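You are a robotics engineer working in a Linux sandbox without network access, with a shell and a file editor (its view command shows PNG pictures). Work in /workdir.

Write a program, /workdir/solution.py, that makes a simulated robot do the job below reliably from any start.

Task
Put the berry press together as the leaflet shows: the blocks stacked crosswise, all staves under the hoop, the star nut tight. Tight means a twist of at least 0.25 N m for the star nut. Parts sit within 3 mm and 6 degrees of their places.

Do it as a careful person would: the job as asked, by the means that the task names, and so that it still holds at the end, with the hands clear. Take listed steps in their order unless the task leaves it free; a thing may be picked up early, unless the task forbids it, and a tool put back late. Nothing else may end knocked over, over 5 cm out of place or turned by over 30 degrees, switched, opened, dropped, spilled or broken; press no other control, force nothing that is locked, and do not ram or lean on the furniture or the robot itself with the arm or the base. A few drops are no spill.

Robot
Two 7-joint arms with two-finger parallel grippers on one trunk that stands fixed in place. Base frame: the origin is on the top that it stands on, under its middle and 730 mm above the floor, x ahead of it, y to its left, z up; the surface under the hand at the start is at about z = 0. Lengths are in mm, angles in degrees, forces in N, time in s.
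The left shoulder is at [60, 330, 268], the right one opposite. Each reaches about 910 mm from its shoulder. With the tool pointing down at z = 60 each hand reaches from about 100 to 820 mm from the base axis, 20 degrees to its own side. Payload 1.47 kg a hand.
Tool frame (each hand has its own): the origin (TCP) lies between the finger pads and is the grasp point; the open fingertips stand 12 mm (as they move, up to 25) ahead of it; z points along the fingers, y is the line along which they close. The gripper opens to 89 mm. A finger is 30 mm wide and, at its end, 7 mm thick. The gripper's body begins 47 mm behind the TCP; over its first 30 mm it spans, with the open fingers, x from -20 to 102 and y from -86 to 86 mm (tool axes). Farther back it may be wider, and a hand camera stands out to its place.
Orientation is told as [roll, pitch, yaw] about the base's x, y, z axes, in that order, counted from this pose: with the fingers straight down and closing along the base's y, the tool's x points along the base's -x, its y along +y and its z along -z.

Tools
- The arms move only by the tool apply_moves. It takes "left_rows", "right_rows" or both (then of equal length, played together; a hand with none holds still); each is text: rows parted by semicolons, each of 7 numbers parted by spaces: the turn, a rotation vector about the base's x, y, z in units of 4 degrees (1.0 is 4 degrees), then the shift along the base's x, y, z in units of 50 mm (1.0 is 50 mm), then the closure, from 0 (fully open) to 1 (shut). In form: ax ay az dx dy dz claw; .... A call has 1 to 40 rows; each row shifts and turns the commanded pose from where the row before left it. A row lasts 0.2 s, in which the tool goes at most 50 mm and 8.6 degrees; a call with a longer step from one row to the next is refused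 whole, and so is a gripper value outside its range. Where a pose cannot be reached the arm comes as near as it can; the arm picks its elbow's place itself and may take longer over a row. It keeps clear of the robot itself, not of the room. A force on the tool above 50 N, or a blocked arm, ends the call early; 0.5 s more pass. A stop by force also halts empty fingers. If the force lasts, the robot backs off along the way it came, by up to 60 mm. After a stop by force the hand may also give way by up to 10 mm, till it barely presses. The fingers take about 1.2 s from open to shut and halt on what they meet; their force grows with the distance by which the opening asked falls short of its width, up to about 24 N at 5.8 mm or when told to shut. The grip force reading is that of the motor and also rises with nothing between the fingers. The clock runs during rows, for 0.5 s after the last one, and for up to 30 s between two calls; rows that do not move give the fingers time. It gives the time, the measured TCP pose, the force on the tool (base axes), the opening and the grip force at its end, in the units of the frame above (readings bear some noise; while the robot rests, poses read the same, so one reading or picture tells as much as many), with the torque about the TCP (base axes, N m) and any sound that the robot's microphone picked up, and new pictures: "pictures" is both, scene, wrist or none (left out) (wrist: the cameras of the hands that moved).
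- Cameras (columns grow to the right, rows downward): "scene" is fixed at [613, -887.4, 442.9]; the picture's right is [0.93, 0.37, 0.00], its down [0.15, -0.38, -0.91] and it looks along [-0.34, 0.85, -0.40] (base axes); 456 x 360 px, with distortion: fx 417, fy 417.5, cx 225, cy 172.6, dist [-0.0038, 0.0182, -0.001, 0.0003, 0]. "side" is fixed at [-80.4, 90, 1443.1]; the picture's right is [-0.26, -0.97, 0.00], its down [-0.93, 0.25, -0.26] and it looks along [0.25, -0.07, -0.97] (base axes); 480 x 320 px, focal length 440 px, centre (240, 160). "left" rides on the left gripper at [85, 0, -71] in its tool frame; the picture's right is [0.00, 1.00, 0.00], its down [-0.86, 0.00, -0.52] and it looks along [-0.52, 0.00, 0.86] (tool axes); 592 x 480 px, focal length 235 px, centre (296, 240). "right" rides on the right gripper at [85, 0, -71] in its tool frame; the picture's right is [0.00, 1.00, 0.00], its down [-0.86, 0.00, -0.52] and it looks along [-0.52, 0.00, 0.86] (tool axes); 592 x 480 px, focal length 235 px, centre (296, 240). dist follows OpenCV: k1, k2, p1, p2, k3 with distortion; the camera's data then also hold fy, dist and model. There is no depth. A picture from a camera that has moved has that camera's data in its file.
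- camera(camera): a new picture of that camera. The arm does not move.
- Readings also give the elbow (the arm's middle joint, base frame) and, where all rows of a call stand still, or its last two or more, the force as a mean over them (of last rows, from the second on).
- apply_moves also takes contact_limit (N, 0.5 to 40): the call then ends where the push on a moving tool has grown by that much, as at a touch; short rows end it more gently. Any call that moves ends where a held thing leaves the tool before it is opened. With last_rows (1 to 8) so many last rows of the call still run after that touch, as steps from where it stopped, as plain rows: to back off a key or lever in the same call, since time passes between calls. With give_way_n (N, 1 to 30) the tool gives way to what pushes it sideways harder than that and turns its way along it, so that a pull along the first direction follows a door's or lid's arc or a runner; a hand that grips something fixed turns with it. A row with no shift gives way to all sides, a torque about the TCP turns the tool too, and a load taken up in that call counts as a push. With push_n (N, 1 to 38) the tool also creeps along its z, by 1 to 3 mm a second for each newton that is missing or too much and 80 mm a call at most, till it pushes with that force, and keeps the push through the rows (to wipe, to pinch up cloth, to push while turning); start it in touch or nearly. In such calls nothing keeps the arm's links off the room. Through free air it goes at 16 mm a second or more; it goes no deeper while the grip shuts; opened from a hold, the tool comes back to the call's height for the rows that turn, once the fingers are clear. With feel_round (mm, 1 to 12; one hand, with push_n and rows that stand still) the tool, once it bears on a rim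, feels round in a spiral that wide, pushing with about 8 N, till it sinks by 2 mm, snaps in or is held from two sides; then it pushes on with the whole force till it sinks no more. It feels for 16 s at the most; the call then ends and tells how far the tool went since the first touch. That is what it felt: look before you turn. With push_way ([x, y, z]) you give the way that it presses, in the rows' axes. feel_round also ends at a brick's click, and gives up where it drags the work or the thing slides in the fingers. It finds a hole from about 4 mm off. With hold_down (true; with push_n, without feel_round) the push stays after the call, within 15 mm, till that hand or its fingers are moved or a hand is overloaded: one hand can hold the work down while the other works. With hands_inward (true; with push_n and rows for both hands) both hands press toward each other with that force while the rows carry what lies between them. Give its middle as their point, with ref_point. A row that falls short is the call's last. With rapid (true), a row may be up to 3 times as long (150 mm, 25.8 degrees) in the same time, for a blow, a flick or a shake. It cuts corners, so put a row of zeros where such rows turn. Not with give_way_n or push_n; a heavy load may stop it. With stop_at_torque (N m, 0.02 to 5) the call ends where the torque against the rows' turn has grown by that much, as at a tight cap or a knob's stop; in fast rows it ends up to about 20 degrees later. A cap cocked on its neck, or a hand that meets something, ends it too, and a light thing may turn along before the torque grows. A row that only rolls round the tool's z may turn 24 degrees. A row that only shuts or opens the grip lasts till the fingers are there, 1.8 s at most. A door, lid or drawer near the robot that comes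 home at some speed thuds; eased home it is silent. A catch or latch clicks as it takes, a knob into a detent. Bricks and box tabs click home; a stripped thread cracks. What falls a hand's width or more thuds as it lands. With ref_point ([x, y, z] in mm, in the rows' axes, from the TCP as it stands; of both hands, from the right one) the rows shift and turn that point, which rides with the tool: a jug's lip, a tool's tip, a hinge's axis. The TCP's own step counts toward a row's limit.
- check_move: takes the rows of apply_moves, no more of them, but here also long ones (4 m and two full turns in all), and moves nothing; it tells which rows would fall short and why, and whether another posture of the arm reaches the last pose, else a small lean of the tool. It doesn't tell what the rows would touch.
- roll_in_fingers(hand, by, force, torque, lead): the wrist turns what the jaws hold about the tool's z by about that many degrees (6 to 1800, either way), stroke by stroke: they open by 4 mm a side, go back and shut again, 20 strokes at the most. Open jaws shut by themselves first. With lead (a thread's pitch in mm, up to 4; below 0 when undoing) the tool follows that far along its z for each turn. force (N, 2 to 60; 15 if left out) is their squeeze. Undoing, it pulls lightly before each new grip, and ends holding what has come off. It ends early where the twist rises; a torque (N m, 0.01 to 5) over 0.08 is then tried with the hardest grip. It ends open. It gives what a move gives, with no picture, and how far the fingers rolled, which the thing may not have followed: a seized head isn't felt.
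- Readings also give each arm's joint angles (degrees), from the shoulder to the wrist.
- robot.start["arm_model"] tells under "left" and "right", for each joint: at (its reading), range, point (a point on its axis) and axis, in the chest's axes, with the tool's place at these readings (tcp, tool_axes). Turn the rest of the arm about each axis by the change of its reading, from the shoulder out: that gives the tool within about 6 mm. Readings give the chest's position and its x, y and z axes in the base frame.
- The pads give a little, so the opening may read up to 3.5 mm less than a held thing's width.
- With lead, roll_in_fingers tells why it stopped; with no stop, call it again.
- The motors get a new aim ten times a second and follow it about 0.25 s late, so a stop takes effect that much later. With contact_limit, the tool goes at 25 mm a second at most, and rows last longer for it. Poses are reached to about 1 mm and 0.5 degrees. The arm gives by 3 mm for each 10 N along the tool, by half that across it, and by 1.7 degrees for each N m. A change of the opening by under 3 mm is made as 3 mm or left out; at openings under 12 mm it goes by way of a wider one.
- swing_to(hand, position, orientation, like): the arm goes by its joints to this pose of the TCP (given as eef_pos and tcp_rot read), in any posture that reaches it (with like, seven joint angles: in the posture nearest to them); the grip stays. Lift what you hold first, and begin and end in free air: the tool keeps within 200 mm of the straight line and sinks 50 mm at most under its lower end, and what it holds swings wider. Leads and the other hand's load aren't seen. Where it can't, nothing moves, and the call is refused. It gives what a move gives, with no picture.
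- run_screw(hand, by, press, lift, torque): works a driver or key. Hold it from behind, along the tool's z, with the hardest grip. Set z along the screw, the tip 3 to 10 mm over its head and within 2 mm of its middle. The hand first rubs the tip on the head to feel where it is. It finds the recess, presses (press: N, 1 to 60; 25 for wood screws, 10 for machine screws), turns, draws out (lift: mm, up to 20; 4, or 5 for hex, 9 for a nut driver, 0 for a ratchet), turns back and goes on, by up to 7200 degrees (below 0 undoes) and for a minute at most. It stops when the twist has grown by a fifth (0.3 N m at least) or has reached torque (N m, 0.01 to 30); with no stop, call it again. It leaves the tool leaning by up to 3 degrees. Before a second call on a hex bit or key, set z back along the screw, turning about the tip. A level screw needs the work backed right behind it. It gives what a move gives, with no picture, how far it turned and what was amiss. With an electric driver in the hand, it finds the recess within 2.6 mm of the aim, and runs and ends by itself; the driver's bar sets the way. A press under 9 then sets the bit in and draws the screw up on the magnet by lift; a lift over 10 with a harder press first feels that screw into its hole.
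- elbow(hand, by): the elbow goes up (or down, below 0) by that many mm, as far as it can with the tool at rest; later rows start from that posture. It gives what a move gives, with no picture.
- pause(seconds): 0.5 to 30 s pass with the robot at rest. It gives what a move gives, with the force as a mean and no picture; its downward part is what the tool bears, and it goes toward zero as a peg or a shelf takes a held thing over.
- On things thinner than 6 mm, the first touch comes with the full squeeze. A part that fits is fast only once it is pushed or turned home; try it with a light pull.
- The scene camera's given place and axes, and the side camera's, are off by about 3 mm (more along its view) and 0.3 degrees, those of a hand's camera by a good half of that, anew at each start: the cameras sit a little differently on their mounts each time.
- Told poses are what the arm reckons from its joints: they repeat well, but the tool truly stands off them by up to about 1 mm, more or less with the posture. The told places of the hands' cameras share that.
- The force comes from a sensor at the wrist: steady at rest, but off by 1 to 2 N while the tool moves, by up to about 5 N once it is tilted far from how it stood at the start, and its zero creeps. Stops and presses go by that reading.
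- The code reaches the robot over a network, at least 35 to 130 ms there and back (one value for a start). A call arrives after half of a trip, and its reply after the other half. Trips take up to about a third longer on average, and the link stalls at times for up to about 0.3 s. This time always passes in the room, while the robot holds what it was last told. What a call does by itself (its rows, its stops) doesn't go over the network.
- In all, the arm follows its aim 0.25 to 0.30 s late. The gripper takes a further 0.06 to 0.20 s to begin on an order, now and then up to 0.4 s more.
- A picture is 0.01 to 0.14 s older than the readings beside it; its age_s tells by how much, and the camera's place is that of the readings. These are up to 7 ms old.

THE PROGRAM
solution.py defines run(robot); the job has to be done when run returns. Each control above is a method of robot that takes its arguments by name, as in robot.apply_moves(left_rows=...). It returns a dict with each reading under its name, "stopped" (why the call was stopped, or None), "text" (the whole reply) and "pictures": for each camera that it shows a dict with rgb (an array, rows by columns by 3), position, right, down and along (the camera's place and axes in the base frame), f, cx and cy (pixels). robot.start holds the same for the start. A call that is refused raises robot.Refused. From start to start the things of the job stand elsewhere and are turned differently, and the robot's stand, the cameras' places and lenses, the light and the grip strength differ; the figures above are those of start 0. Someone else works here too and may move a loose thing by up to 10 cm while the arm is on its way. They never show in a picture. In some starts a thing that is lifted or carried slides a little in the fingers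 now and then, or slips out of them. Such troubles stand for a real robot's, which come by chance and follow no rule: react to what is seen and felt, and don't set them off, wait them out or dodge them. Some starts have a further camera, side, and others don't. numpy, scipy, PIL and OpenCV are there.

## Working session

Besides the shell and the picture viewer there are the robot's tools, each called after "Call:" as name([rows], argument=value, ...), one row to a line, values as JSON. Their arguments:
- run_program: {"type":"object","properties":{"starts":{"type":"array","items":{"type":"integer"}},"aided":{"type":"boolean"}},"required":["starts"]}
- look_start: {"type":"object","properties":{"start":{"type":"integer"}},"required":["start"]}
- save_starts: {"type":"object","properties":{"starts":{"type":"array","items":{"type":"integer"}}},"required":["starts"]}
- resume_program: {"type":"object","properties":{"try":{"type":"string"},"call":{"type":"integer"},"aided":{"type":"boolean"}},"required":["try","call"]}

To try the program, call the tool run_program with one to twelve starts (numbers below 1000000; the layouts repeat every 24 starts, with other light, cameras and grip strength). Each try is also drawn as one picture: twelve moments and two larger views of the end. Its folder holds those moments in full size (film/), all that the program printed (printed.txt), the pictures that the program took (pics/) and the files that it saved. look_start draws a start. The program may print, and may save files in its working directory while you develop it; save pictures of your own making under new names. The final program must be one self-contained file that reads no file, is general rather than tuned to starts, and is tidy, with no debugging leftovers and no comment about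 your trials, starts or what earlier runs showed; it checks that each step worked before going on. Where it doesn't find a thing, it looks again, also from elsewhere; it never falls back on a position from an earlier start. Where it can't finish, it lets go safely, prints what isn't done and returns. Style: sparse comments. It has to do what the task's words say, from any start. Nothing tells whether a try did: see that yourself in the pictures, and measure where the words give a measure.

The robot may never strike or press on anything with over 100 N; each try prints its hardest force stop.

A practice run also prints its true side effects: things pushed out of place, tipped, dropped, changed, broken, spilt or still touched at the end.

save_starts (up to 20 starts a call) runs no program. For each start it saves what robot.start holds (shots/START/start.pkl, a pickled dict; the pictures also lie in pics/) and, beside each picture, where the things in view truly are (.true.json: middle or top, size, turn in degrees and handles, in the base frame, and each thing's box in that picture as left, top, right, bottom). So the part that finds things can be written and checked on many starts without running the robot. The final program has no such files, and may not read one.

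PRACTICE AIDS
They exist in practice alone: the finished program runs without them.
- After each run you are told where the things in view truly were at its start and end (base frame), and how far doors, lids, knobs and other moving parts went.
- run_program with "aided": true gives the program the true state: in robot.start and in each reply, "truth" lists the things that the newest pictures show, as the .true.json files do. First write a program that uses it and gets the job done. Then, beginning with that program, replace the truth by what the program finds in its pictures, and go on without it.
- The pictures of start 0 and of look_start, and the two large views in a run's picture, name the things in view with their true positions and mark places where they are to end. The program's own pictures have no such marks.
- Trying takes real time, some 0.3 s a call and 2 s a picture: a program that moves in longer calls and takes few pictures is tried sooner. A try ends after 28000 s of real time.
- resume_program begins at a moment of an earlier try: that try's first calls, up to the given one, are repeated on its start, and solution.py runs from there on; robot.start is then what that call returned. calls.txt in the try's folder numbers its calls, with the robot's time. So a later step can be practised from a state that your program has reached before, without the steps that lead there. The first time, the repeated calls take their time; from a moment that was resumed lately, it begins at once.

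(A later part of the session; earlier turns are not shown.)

View /workdir/runs/027_start0/film.png

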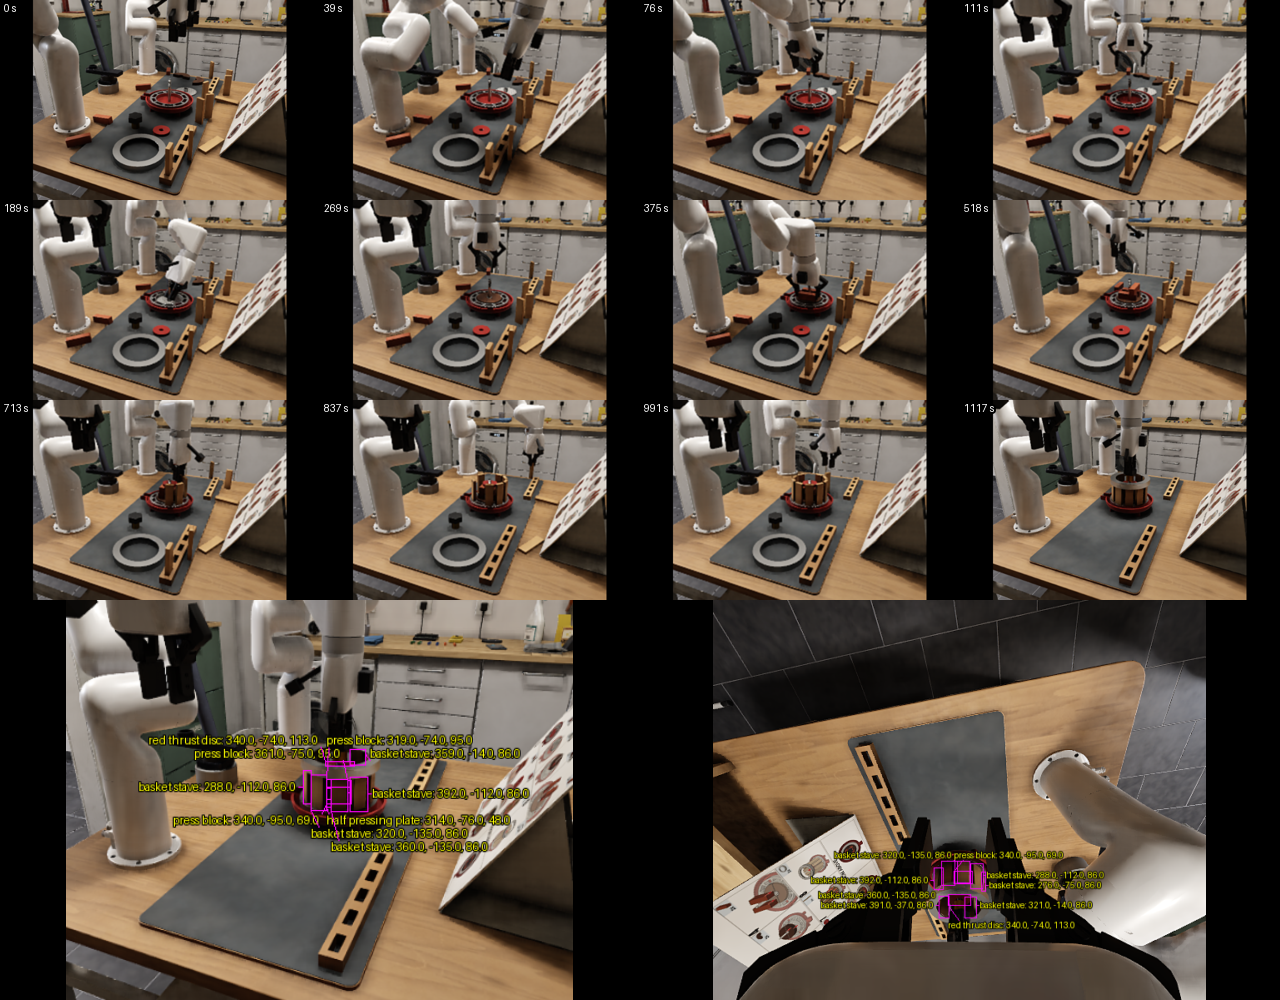

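```bash
cd /workdir && ./lg 027_start0 186 288 all | cut -c1-175
```

```text
 186   319  302       . apply l (196.6 344.4 33.8) (-0.2 -30.1 -164.2) F (-0.1 0.0 -0.2) op 88.9 j7 3 
 187   320  305       . apply l (196.6 344.3 34.0) (-0.2 -30.1 -164.2) F (-0.1 0.0 0.2) op 74.1 j7 3 
 188   324  309       . apply l (196.6 344.4 197.7) (-0.1 -30.1 -164.4) F (-0.2 0.0 -0.6) op 74.1 j7 5 
 189   327  311       . swing l (341.2 -102.0 197.0) (0.0 -29.9 90.0) F (-0.1 0.2 -0.8) op 74.1 j7 -25 
 191   327  312    load block (341.2 -95.3 183.5) y179.4 t0.5 sc0.45L in hand (0.6 0.0 0.1) (-0.0 -0.0 0.5) ERR(0.2 0.7 -1.5) true y1.0 t0
 191   327  312    press moved (-3.1 -0.6 0.0) 0.26 (337.7 -75.3 7.3 0.2 0.3 0.2)
 192   333  317       . apply l (337.4 -102.8 91.5) (0.0 -29.9 90.6) F (-0.7 0.2 -0.7) op 74.1 j7 -21 
 193   333  318    load block (337.3 -96.4 77.8) y179.5 t0.7 sc0.41L in hand (0.3 0.0 -0.0) (-0.0 -0.0 0.5) ERR(-0.7 0.6 -2.2) true y1.0 t0
 193   333  318    press moved (1.1 -0.3 0.0) 0.04 (338.8 -75.6 7.4 0.2 0.3 0.2)
 194   334  319       . apply l (339.7 -103.9 91.4) (-0.8 -30.4 91.7) F (-0.7 0.3 -0.6) op 74.1 j7 -21 
 195   337  323       . apply l (340.3 -104.2 81.1) (-0.7 -30.3 91.7) F (-0.3 0.5 0.3) op 74.1 j7 -20 stopped in row 11 (left hand): TOUCH
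 195   337  323   LOWER  calls 1 height -0.4 side (0.0 0.0)
 196   338  325       . apply l (340.3 -104.2 81.0) (-0.7 -30.3 91.7) F (-0.3 0.4 -0.3) op 85.9 j7 -20 
 197   340  326       . apply l (339.1 -103.8 130.5) (-0.7 -30.3 91.6) F (-0.4 0.3 -0.3) op 85.9 j7 -22 
 198   340  326    refine block (339.2 -99.6 67.9) y-178.2 t0.4 sc0.57L moved (-1.0 -1.9 -0.0) 1.5 ERR(-0.8 -1.6 -1.1) true y2.0 t0 True
 198   340  326    press moved (-0.2 0.0 0.0) 0.07 (338.6 -75.6 7.3 0.1 0.3 0.3)
 199   341  327       . apply l (339.4 -103.8 196.5) (-0.6 -30.3 91.6) F (-0.4 0.1 -1.0) op 85.9 j7 -23 
 201   344  329       . apply l (326.8 -73.4 237.9) (-0.1 -2.1 -10.1) F (0.0 0.2 -0.3) op 85.9 j7 -132 
 204   349  332       . apply l (338.3 -63.2 237.4) (-0.1 -2.2 -90.0) F (-0.1 -0.2 -0.3) op 85.9 j7 -175 
 206   349  332    CHECK left hand would fall short: row 1 (row 1: joint 7 at its end (1 is at the shoulder); short by 13.0 mm and 70.0 degrees; another posture of the arm rea
 207   353  334       . swing l (202.1 -42.4 221.2) (23.3 -10.3 38.6) F (-0.5 -0.1 -0.4) op 85.9 j7 -58 
 208   356  336       . swing l (350.7 -73.1 238.5) (0.1 -2.0 -169.8) F (0.1 0.1 -0.2) op 85.9 j7 63 
 210   356  337    CHECK left hand would fall short: row 1 (row 1: the arm is stretched; short by 24.0 mm and 18.0 degrees; no clear posture reaches the last pose from here; i
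 212   359  338       . apply l (338.2 -126.5 220.3) (-0.1 23.0 -89.8) F (0.2 0.6 -0.5) op 85.9 j7 154 
 213   359  339 AUDIT 4
 213   359  339    press moved (0.2 -0.4 0.0) 0.36 (338.8 -76.0 7.8 -0.3 0.0 -0.1)
 213   359  339    refine block (339.3 -55.4 68.7) y0.3 t0.2 sc0.70L moved (-0.4 0.4 -0.0) 0.1 ERR(-0.7 -0.4 -0.3) true y-180.0 t0 True
 213   359  339    refine block (339.1 -99.2 67.9) y-178.4 t0.4 sc0.63L moved (-1.2 -1.6 0.0) 1.4 ERR(-0.9 -1.2 -1.1) true y2.0 t0 True
 213   359  339      block (339.1 -99.2 67.9) y-178.4 t0.4 sc0.63L LOOSE ERR(-0.9 -1.2 -1.1) true y2.0 t0 
 213   359  339   CHECK block (339.1 -99.2 67.9) y-178.4 t0.4 sc0.63L NOT SEATED (2.4 1.8) ERR(-0.9 -1.2 -1.1) true y2.0 t0 
 213   359  340 PLAN lower blocks 1.2s block (339.1 -99.2 67.9) y-178.4 t0.4 sc0.63L right final to (338.8 -97.0 71.1) gap 10.6 11.8 cost 2.4 1.5 2.0 w 74 op 89.0 86 tilt 15 1
 214   363  342       . swing l (269.7 469.7 349.8) (0.0 0.1 -79.9) F (-0.2 0.1 -0.1) op 85.9 j7 66 
 215   367  344       . swing r (339.8 -104.0 200.2) (-0.4 14.8 -88.5) F (0.5 0.7 -0.3) op 85.9 j7 -69 
 218   370  347       . apply r (339.8 -104.3 136.2) (-0.5 14.9 -88.7) F (0.3 0.6 -0.1) op 88.9 j7 -73 
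 219   370  347    refine block (340.7 -98.5 67.9) y1.8 t0.4 sc0.66L moved (1.6 0.7 0.0) 0.2 ERR(0.7 -0.5 -1.1) true y2.0 t0 
 220   374  349       . apply r (341.7 -103.6 86.6) (-0.4 14.9 -88.1) F (0.4 0.7 -0.1) op 88.9 j7 -80 
 221   375  353       . apply r (341.9 -103.6 87.0) (-0.4 14.9 -88.1) F (0.3 0.9 0.1) op 74.1 j7 -80 
 222   378  356       . apply r (341.2 -103.9 201.2) (-0.4 14.9 -88.1) F (0.4 0.7 -0.6) op 74.1 j7 -69 
 223   379  357       . swing r (338.7 -101.9 199.5) (0.0 15.1 -90.0) F (0.2 0.9 -0.5) op 74.1 j7 -66 
 225   379  357    load block (338.9 -97.1 180.8) y-0.2 t0.4 sc0.54L in hand (-0.3 0.2 -0.4) (-0.0 0.0 0.0) ERR(0.9 -0.1 -0.2) true y0.0 t0
 225   379  357    press moved (2.1 1.1 0.0) 0.06 (340.9 -74.8 8.5 -0.0 0.0 -0.0)
 226   384  362       . apply r (340.4 -100.6 98.0) (0.2 14.6 -90.0) F (0.2 0.4 -0.5) op 74.1 j7 -74 
 227   384  362    load block (340.8 -95.8 79.4) y-0.4 t0.2 sc0.29L in hand (0.1 0.1 -0.1) (-0.0 -0.0 0.1) ERR(0.8 -0.8 -0.6) true y0.0 t1
 227   384  362    press moved (0.1 0.0 0.0) 0.02 (341.0 -74.8 8.6 -0.1 0.0 0.0)
 228   385  363       . apply r (341.1 -100.1 97.9) (-0.6 14.8 -89.7) F (0.4 0.7 -0.5) op 74.1 j7 -76 
 229   388  368       . apply r (340.7 -100.4 87.0) (-0.5 14.9 -89.6) F (0.4 0.9 0.2) op 74.1 j7 -77 stopped in row 10 (right hand): TOUCH
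 229   388  368   LOWER  calls 1 height -0.8 side (0.0 0.0)
 230   389  370       . apply r (340.7 -100.4 87.0) (-0.5 14.8 -89.6) F (0.4 0.7 -0.1) op 85.9 j7 -77 
 231   391  371       . apply r (341.8 -100.3 138.0) (-0.4 14.9 -89.6) F (0.3 0.4 -0.2) op 85.9 j7 -71 
 232   391  372    refine block (340.8 -95.0 69.2) y0.4 t0.1 sc0.60L moved (-0.0 0.5 0.0) 0.4 ERR(0.8 -0.0 0.2) true y0.0 t0 True
 232   391  372    press moved (-0.1 -0.1 0.0) 0.01 (340.9 -74.9 8.5 -0.1 0.0 0.0)
 232   391  372   CHECK block (340.8 -95.0 69.2) y0.4 t0.1 sc0.60L seated (1.1 0.4) ERR(0.8 -0.0 0.2) true y0.0 t0 
 232   391  372 PLAN upper blocks 0.7s block (152.8 -274.5 17.3) y-5.3 t7.2 sc0.76 left final to (361.9 -74.9 97.1) gap 5.7 7.4 cost 10.8 3.5 4.5 w 22 op 44 34 tilt 22 30
 233   393  374       . apply r (340.9 -100.7 196.5) (-0.5 14.8 -89.6) F (0.5 0.9 -0.1) op 85.9 j7 -67 
 234   396  375       . swing r (269.8 -470.0 350.1) (0.1 -0.1 79.8) F (0.3 0.1 0.0) op 85.9 j7 66 
 235   400  378       . swing l (187.8 -277.5 213.1) (-0.1 -22.9 174.8) F (-0.3 -0.1 -0.1) op 85.9 j7 63 
 238   406  382       . apply l (186.8 -277.4 94.9) (-0.1 -22.9 174.8) F (0.0 0.0 -0.6) op 44.1 j7 59 
 239   406  382    refine block (151.2 -274.5 17.3) y174.2 t6.9 sc0.45 moved (-1.6 -0.1 0.0) 0.6 ERR(-0.8 -0.5 -0.7) true y-5.0 t7 
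 240   410  384       . apply l (185.4 -277.9 44.2) (-0.1 -22.9 174.4) F (-0.3 0.0 -0.3) op 44.1 j7 57 
 241   411  386       . apply l (185.4 -277.8 44.2) (-0.1 -22.8 174.4) F (-0.4 -0.1 -0.3) op 22.0 j7 57 
 242   414  390       . apply l (185.5 -278.0 211.4) (-0.1 -23.1 174.2) F (-0.7 -0.1 -1.2) op 22.4 j7 63 
 243   416  392       . swing l (275.8 -200.2 244.0) (-2.2 -18.6 131.3) F (-0.1 -0.4 -0.7) op 22.4 j7 19 
 244   417  394       . swing l (361.7 -112.7 204.7) (0.1 -30.1 90.3) F (-0.2 0.1 -0.7) op 22.4 j7 -28 
 246   417  395    load block (361.5 -75.3 182.1) y90.2 t0.4 sc0.10 in hand (0.2 -0.0 0.1) (-0.0 -0.0 -0.0) ERR(-1.5 2.7 9.1) true y-91.0 t17
 246   417  395    press moved (-2.9 -0.6 0.0) 0.12 (338.0 -75.5 7.5 0.2 0.2 0.1)
 247   422  402       . apply l (360.2 -112.7 128.5) (-0.1 -30.1 90.3) F (0.4 0.0 3.0) op 22.0 j7 -25 
 248   422  403    load block (360.1 -75.3 106.0) y90.1 t0.4 sc0.12 in hand (-0.1 0.0 -0.1) (-0.0 0.0 0.0) ERR(-0.9 2.7 5.0) true y-90.0 t10
 248   422  403    press moved (0.9 0.1 0.0) 0.12 (338.8 -75.5 7.8 0.1 0.3 0.3)
 249   423  407       . apply l (360.3 -113.3 126.8) (0.2 -29.8 90.1) F (0.2 0.0 2.9) op 22.0 j7 -25 
 250   426  417       . apply l (359.8 -114.3 116.1) (0.3 -29.5 90.1) F (-0.4 -0.3 0.1) op 22.0 j7 -25 stopped in row 11 (left hand): TOUCH
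 250   426  417   LOWER  calls 1 height -1.0 side (0.0 0.0)
 251   427  420       . apply l (359.2 -113.3 116.1) (0.3 -29.5 90.1) F (-0.3 0.2 -0.6) op 33.8 j7 -25 
 252   429  421       . apply l (360.1 -113.2 165.8) (0.3 -29.4 90.1) F (-0.5 0.4 -0.9) op 33.8 j7 -26 
 253   429  422    refine block (357.8 -80.2 94.3) y90.8 t0.3 sc0.63L moved (-1.8 -3.1 0.0) 0.6 ERR(-1.2 -2.2 -0.7) true y-90.0 t0 True
 253   429  422    press moved (-0.7 -0.3 0.0) 0.07 (338.2 -75.8 7.7 0.1 0.3 0.2)
 254   430  422       . apply l (360.4 -113.4 197.4) (0.3 -29.4 90.0) F (-0.6 0.5 -0.9) op 33.8 j7 -27 
 256   434  424       . apply l (326.5 -73.7 237.4) (0.0 -2.2 -10.1) F (-0.2 0.0 -0.5) op 33.8 j7 -132 
 257   435  425       . apply l (326.5 -74.3 237.4) (0.0 -2.2 -10.1) F (-0.3 0.2 -0.5) op 88.5 j7 -132 
 260   440  428       . apply l (338.3 -64.4 237.8) (-0.1 -2.1 -90.4) F (-0.1 -0.1 -0.8) op 88.5 j7 -175 
 262   440  429    CHECK left hand would fall short: row 1 (row 1: joint 7 at its end (1 is at the shoulder); short by 13.0 mm and 70.0 degrees; another posture of the arm rea
 263   443  431       . swing l (200.5 -43.1 220.3) (23.3 -10.2 38.0) F (-0.2 0.3 -0.7) op 88.5 j7 -58 
 264   446  433       . swing l (350.0 -74.2 238.3) (-0.1 -2.2 -170.0) F (-0.1 0.1 -0.5) op 88.5 j7 63 
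 266   446  434    CHECK left hand would fall short: row 1 (row 1: the arm is stretched; short by 24.0 mm and 19.0 degrees; no clear posture reaches the last pose from here; i
 268   450  436       . apply l (338.0 -127.4 219.6) (0.0 23.0 -89.8) F (-0.1 0.2 -0.4) op 88.5 j7 154 
 269   450  436 AUDIT 4
 269   450  436    press moved (0.7 -0.4 0.0) 0.23 (338.8 -76.2 7.8 -0.3 0.1 -0.0)
 269   450  436    refine block (338.8 -54.8 68.7) y1.3 t0.2 sc0.61L moved (-0.5 1.0 -0.0) 0.9 ERR(-1.2 -0.8 -0.3) true y-179.0 t0 True
 269   450  436    refine block (338.8 -96.0 69.2) y0.2 t0.1 sc0.52L moved (-0.0 0.3 -0.0) 0.1 ERR(-1.2 -1.0 0.2) true y0.0 t0 True
 269   450  436    refine block (358.2 -79.4 94.3) y90.2 t0.3 sc0.61L moved (-1.4 -2.3 0.0) 0.1 ERR(-0.8 -1.4 -0.7) true y-90.0 t0 True
 269   450  436      block (358.2 -79.4 94.3) y90.2 t0.3 sc0.61L LOOSE ERR(-0.8 -1.4 -0.7) true y-90.0 t0 
 269   450  436   CHECK block (358.2 -79.4 94.3) y90.2 t0.3 sc0.61L NOT SEATED (3.6 0.4) ERR(-0.8 -1.4 -0.7) true y-90.0 t0 
 269   450  436 PLAN upper blocks 0.2s block (358.2 -79.4 94.3) y90.2 t0.3 sc0.61L right final to (359.8 -76.3 97.1) gap 9.6 12.9 cost 1.7 0.0 0.7 w 74 op 89.0 86 tilt 0 0
 270   453  438       . swing l (269.8 469.9 349.7) (0.1 0.0 -80.1) F (-0.2 0.1 -0.6) op 88.5 j7 66 
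 271   455  440       . swing r (357.7 -78.9 195.3) (0.0 -0.2 -179.7) F (0.3 -0.1 0.0) op 85.9 j7 39 
 274   458  441       . apply r (358.1 -79.3 158.7) (0.0 -0.3 -179.8) F (0.2 0.0 0.2) op 88.9 j7 39 
 275   458  442    refine block (360.0 -79.1 94.3) y-90.4 t0.3 sc0.61L moved (1.8 0.4 0.0) 0.6 ERR(1.0 -1.1 -0.7) true y-90.0 t0 
 276   461  444       . apply r (359.9 -79.2 108.8) (0.0 -0.3 179.7) F (0.2 0.1 0.1) op 88.9 j7 40 
 277   463  448       . apply r (359.9 -79.2 109.0) (0.0 -0.2 179.7) F (0.1 0.0 0.3) op 74.1 j7 40 
 278   465  451       . apply r (360.1 -79.2 196.1) (0.0 -0.2 179.7) F (0.1 0.0 -0.1) op 74.1 j7 40 
 279   466  452       . swing r (360.3 -76.4 195.8) (0.0 -0.2 179.7) F (0.2 -0.1 -0.3) op 74.1 j7 40 
 281   466  453    load block (360.4 -76.5 181.5) y-90.3 t0.3 sc0.55L in hand (-0.0 0.1 -0.3) (0.0 -0.0 -0.1) ERR(1.4 0.5 -0.5) true y-90.0 t0
 281   466  453    press moved (2.3 1.1 0.0) 0.02 (341.1 -75.2 8.5 0.0 0.0 -0.0)
 282   470  456       . apply r (361.7 -75.4 119.3) (-0.1 0.1 -179.8) F (0.1 0.2 -0.1) op 74.1 j7 40 
 283   470  457    load block (362.1 -75.4 105.2) y-89.9 t0.2 sc0.45L in hand (0.2 -0.0 -0.2) (-0.0 -0.0 0.1) ERR(1.1 0.6 0.2) true y-90.0 t0
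 283   470  457    press moved (-0.0 0.1 0.0) 0.08 (341.1 -75.1 8.4 -0.0 -0.0 -0.1)
 284   471  458       . apply r (362.6 -74.9 118.9) (0.4 0.3 179.7) F (0.0 -0.1 -0.1) op 74.1 j7 41 
 285   474  462       . apply r (362.6 -74.5 109.1) (0.3 0.3 179.7) F (-0.1 -0.2 0.6) op 74.1 j7 41 stopped in row 11 (right hand): TOUCH
 285   474  462   LOWER  calls 1 height -0.1 side (0.0 0.0)
 286   475  465       . apply r (361.8 -75.0 109.4) (0.3 0.3 179.7) F (0.2 0.2 0.1) op 85.9 j7 41 
 287   477  467       . apply r (362.1 -74.8 159.5) (0.3 0.2 179.7) F (-0.3 -0.3 0.4) op 85.9 j7 40 
 288   477  467    refine block (362.3 -75.3 95.0) y-90.7 t0.0 sc0.56L moved (-0.8 -0.7 0.0) 0.6 ERR(1.3 -0.3 0.0) true y-90.0 t0 True
 288   477  467    press moved (-0.3 -0.1 0.0) 0.06 (340.9 -75.2 8.2 -0.0 0.0 -0.1)
 288   477  467   CHECK block (362.3 -75.3 95.0) y-90.7 t0.0 sc0.56L seated (0.6 0.7) ERR(1.3 -0.3 0.0) true y-90.0 t0 
 288   477  468 PLAN upper blocks 0.9s block (158.4 -414.4 16.8) y-143.8 t7.8 sc0.76 right ASIDE to (225.9 94.8 21.2) gap 14.1 21.3 cost 6.9 1.5 7.1 w 74 op 89.0 86 tilt 40 45
```

```bash
cd /workdir && ./lg 027_start2 172 188 all | cut -c1-220;  ./lg 027_start2 259 335 all | cut -c1-175
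```

```text
 172   277  266       . apply r (339.8 -98.9 83.2) (0.2 14.4 -89.9) F (0.1 -0.1 0.7) op 74.0 j7 -76 stopped in row 11 (right hand): TOUCH
 172   277  266   LOWER  calls 1 height -0.1 side (0.0 0.0)
 173   278  268       . apply r (339.7 -98.9 83.1) (0.2 14.4 -89.9) F (0.2 0.0 0.1) op 85.8 j7 -76 
 174   280  269       . apply r (339.5 -99.1 132.9) (0.2 14.4 -89.9) F (0.0 -0.2 -0.7) op 85.8 j7 -70 
 175   280  270    refine block (339.3 -94.7 69.4) y0.0 t0.1 sc0.54L moved (-0.3 0.1 0.0) 0.0 ERR(-0.7 2.3 0.4) true y0.0 t0 True
 175   280  270    press moved (0.0 0.2 0.0) 0.05 (339.5 -73.2 8.6 -0.0 0.1 -0.0)
 175   280  270   CHECK block (339.3 -94.7 69.4) y0.0 t0.1 sc0.54L seated (0.9 0.1) ERR(-0.7 2.3 0.4) true y0.0 t0 
 175   280  271 PLAN lower blocks 1.1s block (32.7 205.7 13.0) y79.3 t0.0 sc0.76L left final to (339.6 -52.2 71.1) gap 30.0 4.6 cost 10.4 2.0 6.7 w 22 op 44 29 tilt 30 30
 176   282  272       . apply r (339.4 -99.4 196.0) (0.3 14.4 -89.8) F (0.0 -0.1 -0.1) op 85.8 j7 -66 
 177   286  274       . swing r (269.6 -470.0 349.9) (-0.1 0.1 80.1) F (0.2 -0.2 0.1) op 85.8 j7 66 
 178   291  277       . swing l (26.1 171.6 200.0) (0.2 30.2 -100.7) F (0.3 -0.3 0.7) op 59.9 j7 -172 
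 181   296  281       . apply l (26.3 171.8 82.1) (0.2 30.2 -100.7) F (0.3 -0.3 0.7) op 44.0 j7 -175 
 182   296  281    refine block (32.9 206.1 13.0) y-100.3 t0.0 sc0.66L moved (0.2 0.4 -0.0) 0.4 ERR(0.9 1.1 -0.0) true y-101.0 t0 
 183   300  283       . apply l (26.9 171.6 32.0) (0.2 30.2 -100.2) F (0.3 -0.4 0.7) op 44.0 j7 -176 
 184   301  284       . apply l (26.9 171.7 31.9) (0.2 30.2 -100.2) F (0.2 -0.4 0.8) op 21.8 j7 -176 
 185   303  285       . apply l (26.8 171.3 105.7) (0.1 29.7 -100.2) F (0.5 -0.4 1.0) op 0.0 j7 -171 stopped in row 8 (left hand): the held thing left the tool
 185   303  285 TROUBLE the left hand did not get through
 186   304  286       . apply l (26.8 171.5 105.5) (0.2 29.8 -100.2) F (0.3 -0.3 0.6) op 0.0 j7 -171 
 186   304  286 FIND [array([ 33.08, 205.75,  86.31])]
 187   305  287       . apply l (26.9 171.6 197.3) (0.2 29.7 -100.1) F (0.2 -0.3 0.4) op 0.0 j7 -169 
 188   308  289       . swing l (269.2 269.4 223.2) (0.0 35.0 0.2) F (0.0 -0.3 0.5) op 0.0 j7 -171 
 259   372  344 SURVEY  ['(0.6 -0.7 1.8 -1.1 0.7 -0.4)', '(-0.2 0.3 1.8 -1.6 -0.9 0.5)'] missing []
 259   372  344      block (34.4 205.4 13.0) y79.1 t0.0 sc0.77L ERR(0.4 1.4 -0.0) true y-101.0 t0
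 259   372  345 PLAN lower blocks 1.2s block (169.6 -235.4 17.9) y-115.9 t167.7 sc0.72 left final to (340.1 -52.3 71.1) gap 10.4 5.1 cost 8.1 3.5 4.8 w 22 op 44 29 tilt 14 15
 260   383  350       . swing r (269.4 -470.4 350.3) (0.1 -0.1 80.0) F (0.1 0.1 0.2) op 85.8 j7 66 
 261   383  351    REFUSED swing_to it found no way there; nothing moved
 262   386  352       . swing l (440.2 179.1 306.1) (7.3 0.0 -98.2) F (0.4 -0.2 0.5) op 88.8 j7 105 
 263   386  352    REFUSED swing_to it found no way there; nothing moved
 264   388  354       . swing l (369.9 -37.5 266.6) (10.4 -4.0 -108.2) F (0.5 -0.1 0.3) op 88.8 j7 124 
 265   388  354    REFUSED swing_to it found no way there; nothing moved
 266   389  354       . swing l (284.7 -132.1 242.5) (11.1 -6.4 -113.5) F (0.5 -0.3 0.7) op 88.8 j7 134 
 267   389  354    REFUSED swing_to it found no way there; nothing moved
 267   389  354 TROUBLE no clear way for the left arm
 267   389  356 PLAN lower blocks 1.3s block (34.4 205.4 13.0) y79.1 t0.0 sc0.77L left final to (340.1 -52.3 71.1) gap 30.0 4.6 cost 10.4 2.0 6.7 w 22 op 44 29 tilt 30 30
 268   389  357    REFUSED swing_to it found no way there; nothing moved
 269   394  358       . swing l (145.1 -89.4 256.2) (0.3 3.8 161.4) F (0.4 -0.2 0.5) op 88.8 j7 61 
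 270   394  358    REFUSED swing_to it found no way there; nothing moved
 271   396  359       . swing l (87.0 -52.0 263.0) (-3.9 -1.6 118.4) F (0.3 -0.3 0.5) op 88.8 j7 24 
 272   396  359    REFUSED swing_to it found no way there; nothing moved
 272   396  360 TROUBLE no clear way for the left arm
 272   396  361 PLAN lower blocks 1.5s block (146.1 -415.2 16.9) y-26.8 t5.9 sc0.74 right final to (340.1 -52.3 71.1) gap 8.5 5.1 cost 12.0 3.5 6.4 w 22 op 44 29 tilt 24 30
 273   400  363       . swing l (269.5 470.2 349.6) (0.1 -0.2 -79.9) F (0.3 -0.2 0.5) op 88.8 j7 66 
 274   402  365       . swing r (176.1 -433.1 211.6) (-1.7 -24.2 153.8) F (0.0 -0.3 -0.3) op 85.8 j7 -11 
 277   408  368       . apply r (176.2 -433.0 94.1) (-1.6 -24.3 154.2) F (0.0 0.1 -0.2) op 43.7 j7 -9 
 278   408  369    refine block (146.5 -415.6 17.0) y153.3 t5.8 sc0.71 moved (0.5 -0.4 0.1) 0.2 ERR(0.5 0.4 -0.0) true y153.0 t6 
 279   411  370       . apply r (177.5 -432.7 44.5) (-1.6 -24.3 154.2) F (-0.2 0.1 -0.3) op 43.7 j7 -8 
 280   412  373       . apply r (177.4 -432.6 44.5) (-1.6 -24.2 154.2) F (-0.1 0.1 -0.2) op 21.8 j7 -8 
 281   415  376       . apply r (176.5 -433.3 212.9) (-1.7 -24.2 154.2) F (0.3 0.0 -0.9) op 21.8 j7 -11 
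 282   418  379       . swing r (378.4 -52.1 204.0) (-0.1 -30.2 -180.0) F (-0.4 -0.1 -0.6) op 21.8 j7 28 
 284   418  379    load block (340.3 -51.9 180.7) y-179.9 t0.4 sc0.34 in hand (-0.4 -0.1 -0.3) (-0.0 -0.0 -0.2) ERR(0.3 1.1 -0.3) true y180.0 t0
 284   418  380    press moved (-0.2 0.2 0.0) 0.07 (339.8 -73.1 8.4 0.1 0.1 -0.1)
 285   422  384       . apply r (378.1 -52.9 102.4) (0.0 -30.2 180.0) F (0.0 0.5 -0.3) op 21.8 j7 25 
 286   422  385    load block (340.2 -52.7 78.9) y-179.7 t0.4 sc0.32 in hand (0.3 -0.1 0.1) (-0.0 -0.0 -0.2) ERR(0.2 0.3 -0.1) true y180.0 t0
 286   422  385    press moved (0.1 -0.3 0.0) 0.02 (340.0 -73.4 8.1 0.1 0.0 -0.1)
 287   423  386       . apply r (377.9 -53.0 102.3) (0.0 -29.7 179.4) F (0.1 0.3 -0.5) op 21.8 j7 25 
 288   426  390       . apply r (378.1 -52.8 92.1) (0.1 -30.0 179.5) F (0.4 0.3 0.0) op 21.8 j7 25 stopped in row 11 (right hand): TOUCH
 288   426  390   LOWER  calls 1 height -0.3 side (0.0 0.0)
 289   427  392       . apply r (378.0 -52.8 92.1) (0.0 -29.5 179.5) F (0.2 0.1 -0.4) op 28.9 j7 25 
 290   429  393       . apply r (377.3 -52.9 142.2) (0.0 -29.5 179.5) F (0.3 0.0 -0.6) op 28.9 j7 27 
 291   429  394    refine block (341.0 -51.8 68.8) y179.7 t0.1 sc0.50L moved (0.7 0.6 0.0) 0.2 ERR(0.0 1.2 -0.2) true y179.0 t0 True
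 291   429  394    press moved (-0.1 0.3 0.0) 0.01 (339.9 -73.0 8.3 0.1 0.1 -0.1)
 291   429  394   CHECK block (341.0 -51.8 68.8) y179.7 t0.1 sc0.50L seated (1.1 0.2) ERR(0.0 1.2 -0.2) true y179.0 t0 
 291   429  396 PLAN upper blocks 1.7s block (169.6 -235.4 17.9) y-115.9 t12.3 sc0.72 right final to (360.9 -73.1 97.1) gap 6.8 7.4 cost 17.0 3.5 3.1 w 22 op 44 34 tilt 26 30
 292   433  397       . apply r (377.8 -52.2 197.1) (0.0 -29.5 179.5) F (0.2 0.0 -0.7) op 28.9 j7 29 
 293   436  400       . swing r (172.2 -197.6 212.2) (-12.2 24.4 58.2) F (-0.1 0.0 0.0) op 28.9 j7 169 
 296   442  403       . apply r (172.1 -197.1 92.8) (-12.2 24.4 58.3) F (0.2 0.1 0.1) op 44.0 j7 167 
 297   442  404    refine block (169.4 -234.6 17.9) y63.8 t12.3 sc0.69 moved (-0.2 0.8 0.0) 0.4 ERR(-0.6 1.4 -1.1) true y64.0 t14 
 298   445  405       . apply r (181.3 -200.5 43.9) (-12.2 24.3 57.8) F (-0.1 -0.1 0.3) op 44.0 j7 165 
 299   446  406       . apply r (181.3 -200.6 43.8) (-12.2 24.3 57.8) F (-0.2 -0.1 0.4) op 21.8 j7 165 
 300   449  409       . apply r (172.5 -196.7 212.9) (-12.1 24.3 57.8) F (0.3 0.2 -0.6) op 21.8 j7 155 
 301   449  410    REFUSED swing_to it found no way there; nothing moved
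 302   451  412       . swing r (198.7 -147.0 233.4) (9.4 5.3 118.9) F (0.0 -0.1 -0.6) op 21.8 j7 94 
 303   453  414       . swing r (241.7 -111.4 262.7) (-6.5 -8.5 174.0) F (-0.2 -0.3 -0.6) op 21.8 j7 34 
 304   456  417       . swing r (360.4 -110.9 203.8) (-0.2 30.1 -90.3) F (-0.1 -0.1 -0.5) op 21.8 j7 -89 
 306   456  418    load block (360.6 -71.6 181.1) y-90.2 t0.1 sc0.37 in hand (1.2 0.1 0.5) (0.0 -0.0 -0.2) ERR(0.6 0.4 -0.9) true y-90.0 t1
 306   456  418    press moved (-0.5 -0.2 0.0) 0.08 (339.4 -73.2 8.6 0.0 -0.0 -0.0)
 307   460  421       . apply r (360.1 -113.0 127.4) (-0.2 30.1 -90.4) F (-0.3 -0.4 -0.6) op 21.8 j7 -102 
 308   460  422    load block (360.2 -73.0 104.8) y-90.1 t0.1 sc0.47 in hand (0.6 -0.1 0.3) (0.0 -0.0 -0.3) ERR(0.2 1.0 -1.2) true y-90.0 t1
 308   460  422    press moved (0.2 -0.2 0.0) 0.04 (339.6 -73.5 8.5 -0.0 0.1 0.0)
 309   461  423       . apply r (361.3 -112.8 127.8) (-0.1 30.1 -89.8) F (-0.5 -0.2 -0.8) op 21.8 j7 -103 
 310   464  428       . apply r (361.2 -112.7 117.4) (-0.1 30.3 -89.8) F (-0.5 -0.7 0.9) op 21.8 j7 -106 stopped in row 12 (right hand): TOUCH
 310   464  428   LOWER  calls 1 height -0.2 side (0.0 0.0)
 311   465  430       . apply r (361.1 -112.9 117.3) (-0.2 30.3 -89.9) F (-0.4 -0.4 0.0) op 34.0 j7 -106 
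 312   467  431       . apply r (361.0 -113.1 167.2) (-0.1 30.3 -89.9) F (-0.3 -0.1 -0.1) op 34.0 j7 -95 
 313   467  431    refine block (360.6 -73.2 95.1) y-90.2 t0.1 sc0.53L moved (-0.4 -0.5 0.0) 0.2 ERR(-0.4 0.8 0.1) true y-89.0 t0 True
 313   467  431    press moved (-0.3 0.0 0.0) 0.02 (339.3 -73.5 8.6 -0.0 0.0 -0.0)
 313   467  431   CHECK block (360.6 -73.2 95.1) y-90.2 t0.1 sc0.53L seated (0.6 0.2) ERR(-0.4 0.8 0.1) true y-89.0 t0 
 313   467  433 PLAN upper blocks 1.2s block (34.4 205.4 13.0) y-100.9 t0.0 sc0.77L left ASIDE to (224.9 205.8 21.4) gap 15.5 30.0 cost 9.6 0.0 4.0 w 22 op 44 34 tilt 30 30
 314   469  434       . apply r (361.4 -113.3 196.9) (0.0 30.3 -89.8) F (0.1 0.3 -0.2) op 34.0 j7 -91 
 315   473  436       . swing r (269.8 -470.0 350.1) (-0.1 0.2 80.0) F (0.1 0.2 -0.4) op 34.0 j7 66 
 316   477  438       . swing l (32.4 194.5 200.1) (-0.2 -30.1 79.2) F (0.3 -0.4 0.8) op 88.8 j7 -1 
 319   482  441       . apply l (32.7 194.6 82.1) (-0.2 -30.1 79.3) F (0.3 -0.3 0.8) op 44.0 j7 -1 
 320   482  442    refine block (33.9 203.7 13.0) y78.8 t0.0 sc0.63L moved (-0.5 -1.7 -0.0) 0.3 ERR(-0.1 -0.3 -0.0) true y-101.0 t0 
 321   485  444       . apply l (32.4 192.7 31.7) (-0.2 -30.1 78.8) F (0.2 -0.4 0.5) op 44.0 j7 -1 
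 322   487  445       . apply l (32.4 192.8 31.7) (-0.2 -30.1 78.8) F (0.3 -0.3 0.6) op 21.8 j7 -1 
 323   489  447       . apply l (32.5 193.4 200.1) (-0.2 -30.1 78.8) F (0.4 -0.5 -0.1) op 21.8 j7 -1 
 324   492  450       . swing l (236.1 205.9 199.8) (0.1 -30.0 180.0) F (0.4 -0.5 0.5) op 21.8 j7 19 
 326   492  450    load block (225.5 205.8 180.8) y-179.9 t0.3 sc0.24L in hand (0.4 0.1 0.0) (0.0 -0.0 0.1) ERR(1.5 -0.2 -0.2) true y0.0 t0
 327   498  457       . apply l (235.9 205.5 52.6) (-0.4 -30.0 -179.9) F (0.1 -0.3 0.2) op 21.8 j7 14 
 328   498  457    load block (225.5 205.5 33.5) y179.9 t0.1 sc0.25L in hand (0.2 0.1 -0.0) (0.0 0.0 0.1) ERR(1.5 -0.5 -0.5) true y0.0 t0
 329   499  458       . apply l (234.6 205.6 52.5) (-0.4 -30.0 -179.9) F (0.2 -0.4 0.3) op 21.8 j7 14 
 330   502  462       . apply l (235.0 206.0 39.8) (-0.4 -30.1 -179.9) F (0.1 -0.4 0.6) op 21.8 j7 13 stopped in row 12 (left hand): TOUCH
 330   502  462   LOWER  calls 1 height -0.6 side (0.0 0.0)
 331   503  464       . apply l (235.0 206.0 39.7) (-0.4 -30.1 -179.9) F (0.1 -0.4 0.4) op 34.0 j7 13 
 332   505  465       . apply l (235.1 206.0 89.8) (-0.4 -30.0 -179.9) F (0.1 -0.2 0.4) op 34.0 j7 16 
 333   505  466    refine block (224.8 206.3 21.4) y179.5 t0.0 sc0.58L moved (0.3 0.3 0.0) 0.5 ERR(1.8 0.3 0.4) true y0.0 t0 True
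 333   505  466   CHECK block (224.8 206.3 21.4) y179.5 t0.0 sc0.58L aside  ERR(1.8 0.3 0.4) true y0.0 t0 
 333   505  466 PLAN upper blocks 0.3s block (224.8 206.3 21.4) y179.5 t0.0 sc0.58L right final to (318.3 -73.5 97.1) gap 10.0 12.5 cost 1.6 0.0 0.7 w 74 op 89.0 86 tilt 0 0
 334   506  467       . apply l (235.1 205.8 197.1) (-0.2 -30.1 -179.8) F (0.4 -0.1 0.4) op 34.0 j7 19 
 335   508  468       . swing l (269.8 470.5 350.8) (0.0 -0.2 -79.9) F (0.1 -0.2 0.4) op 34.0 j7 66 
```

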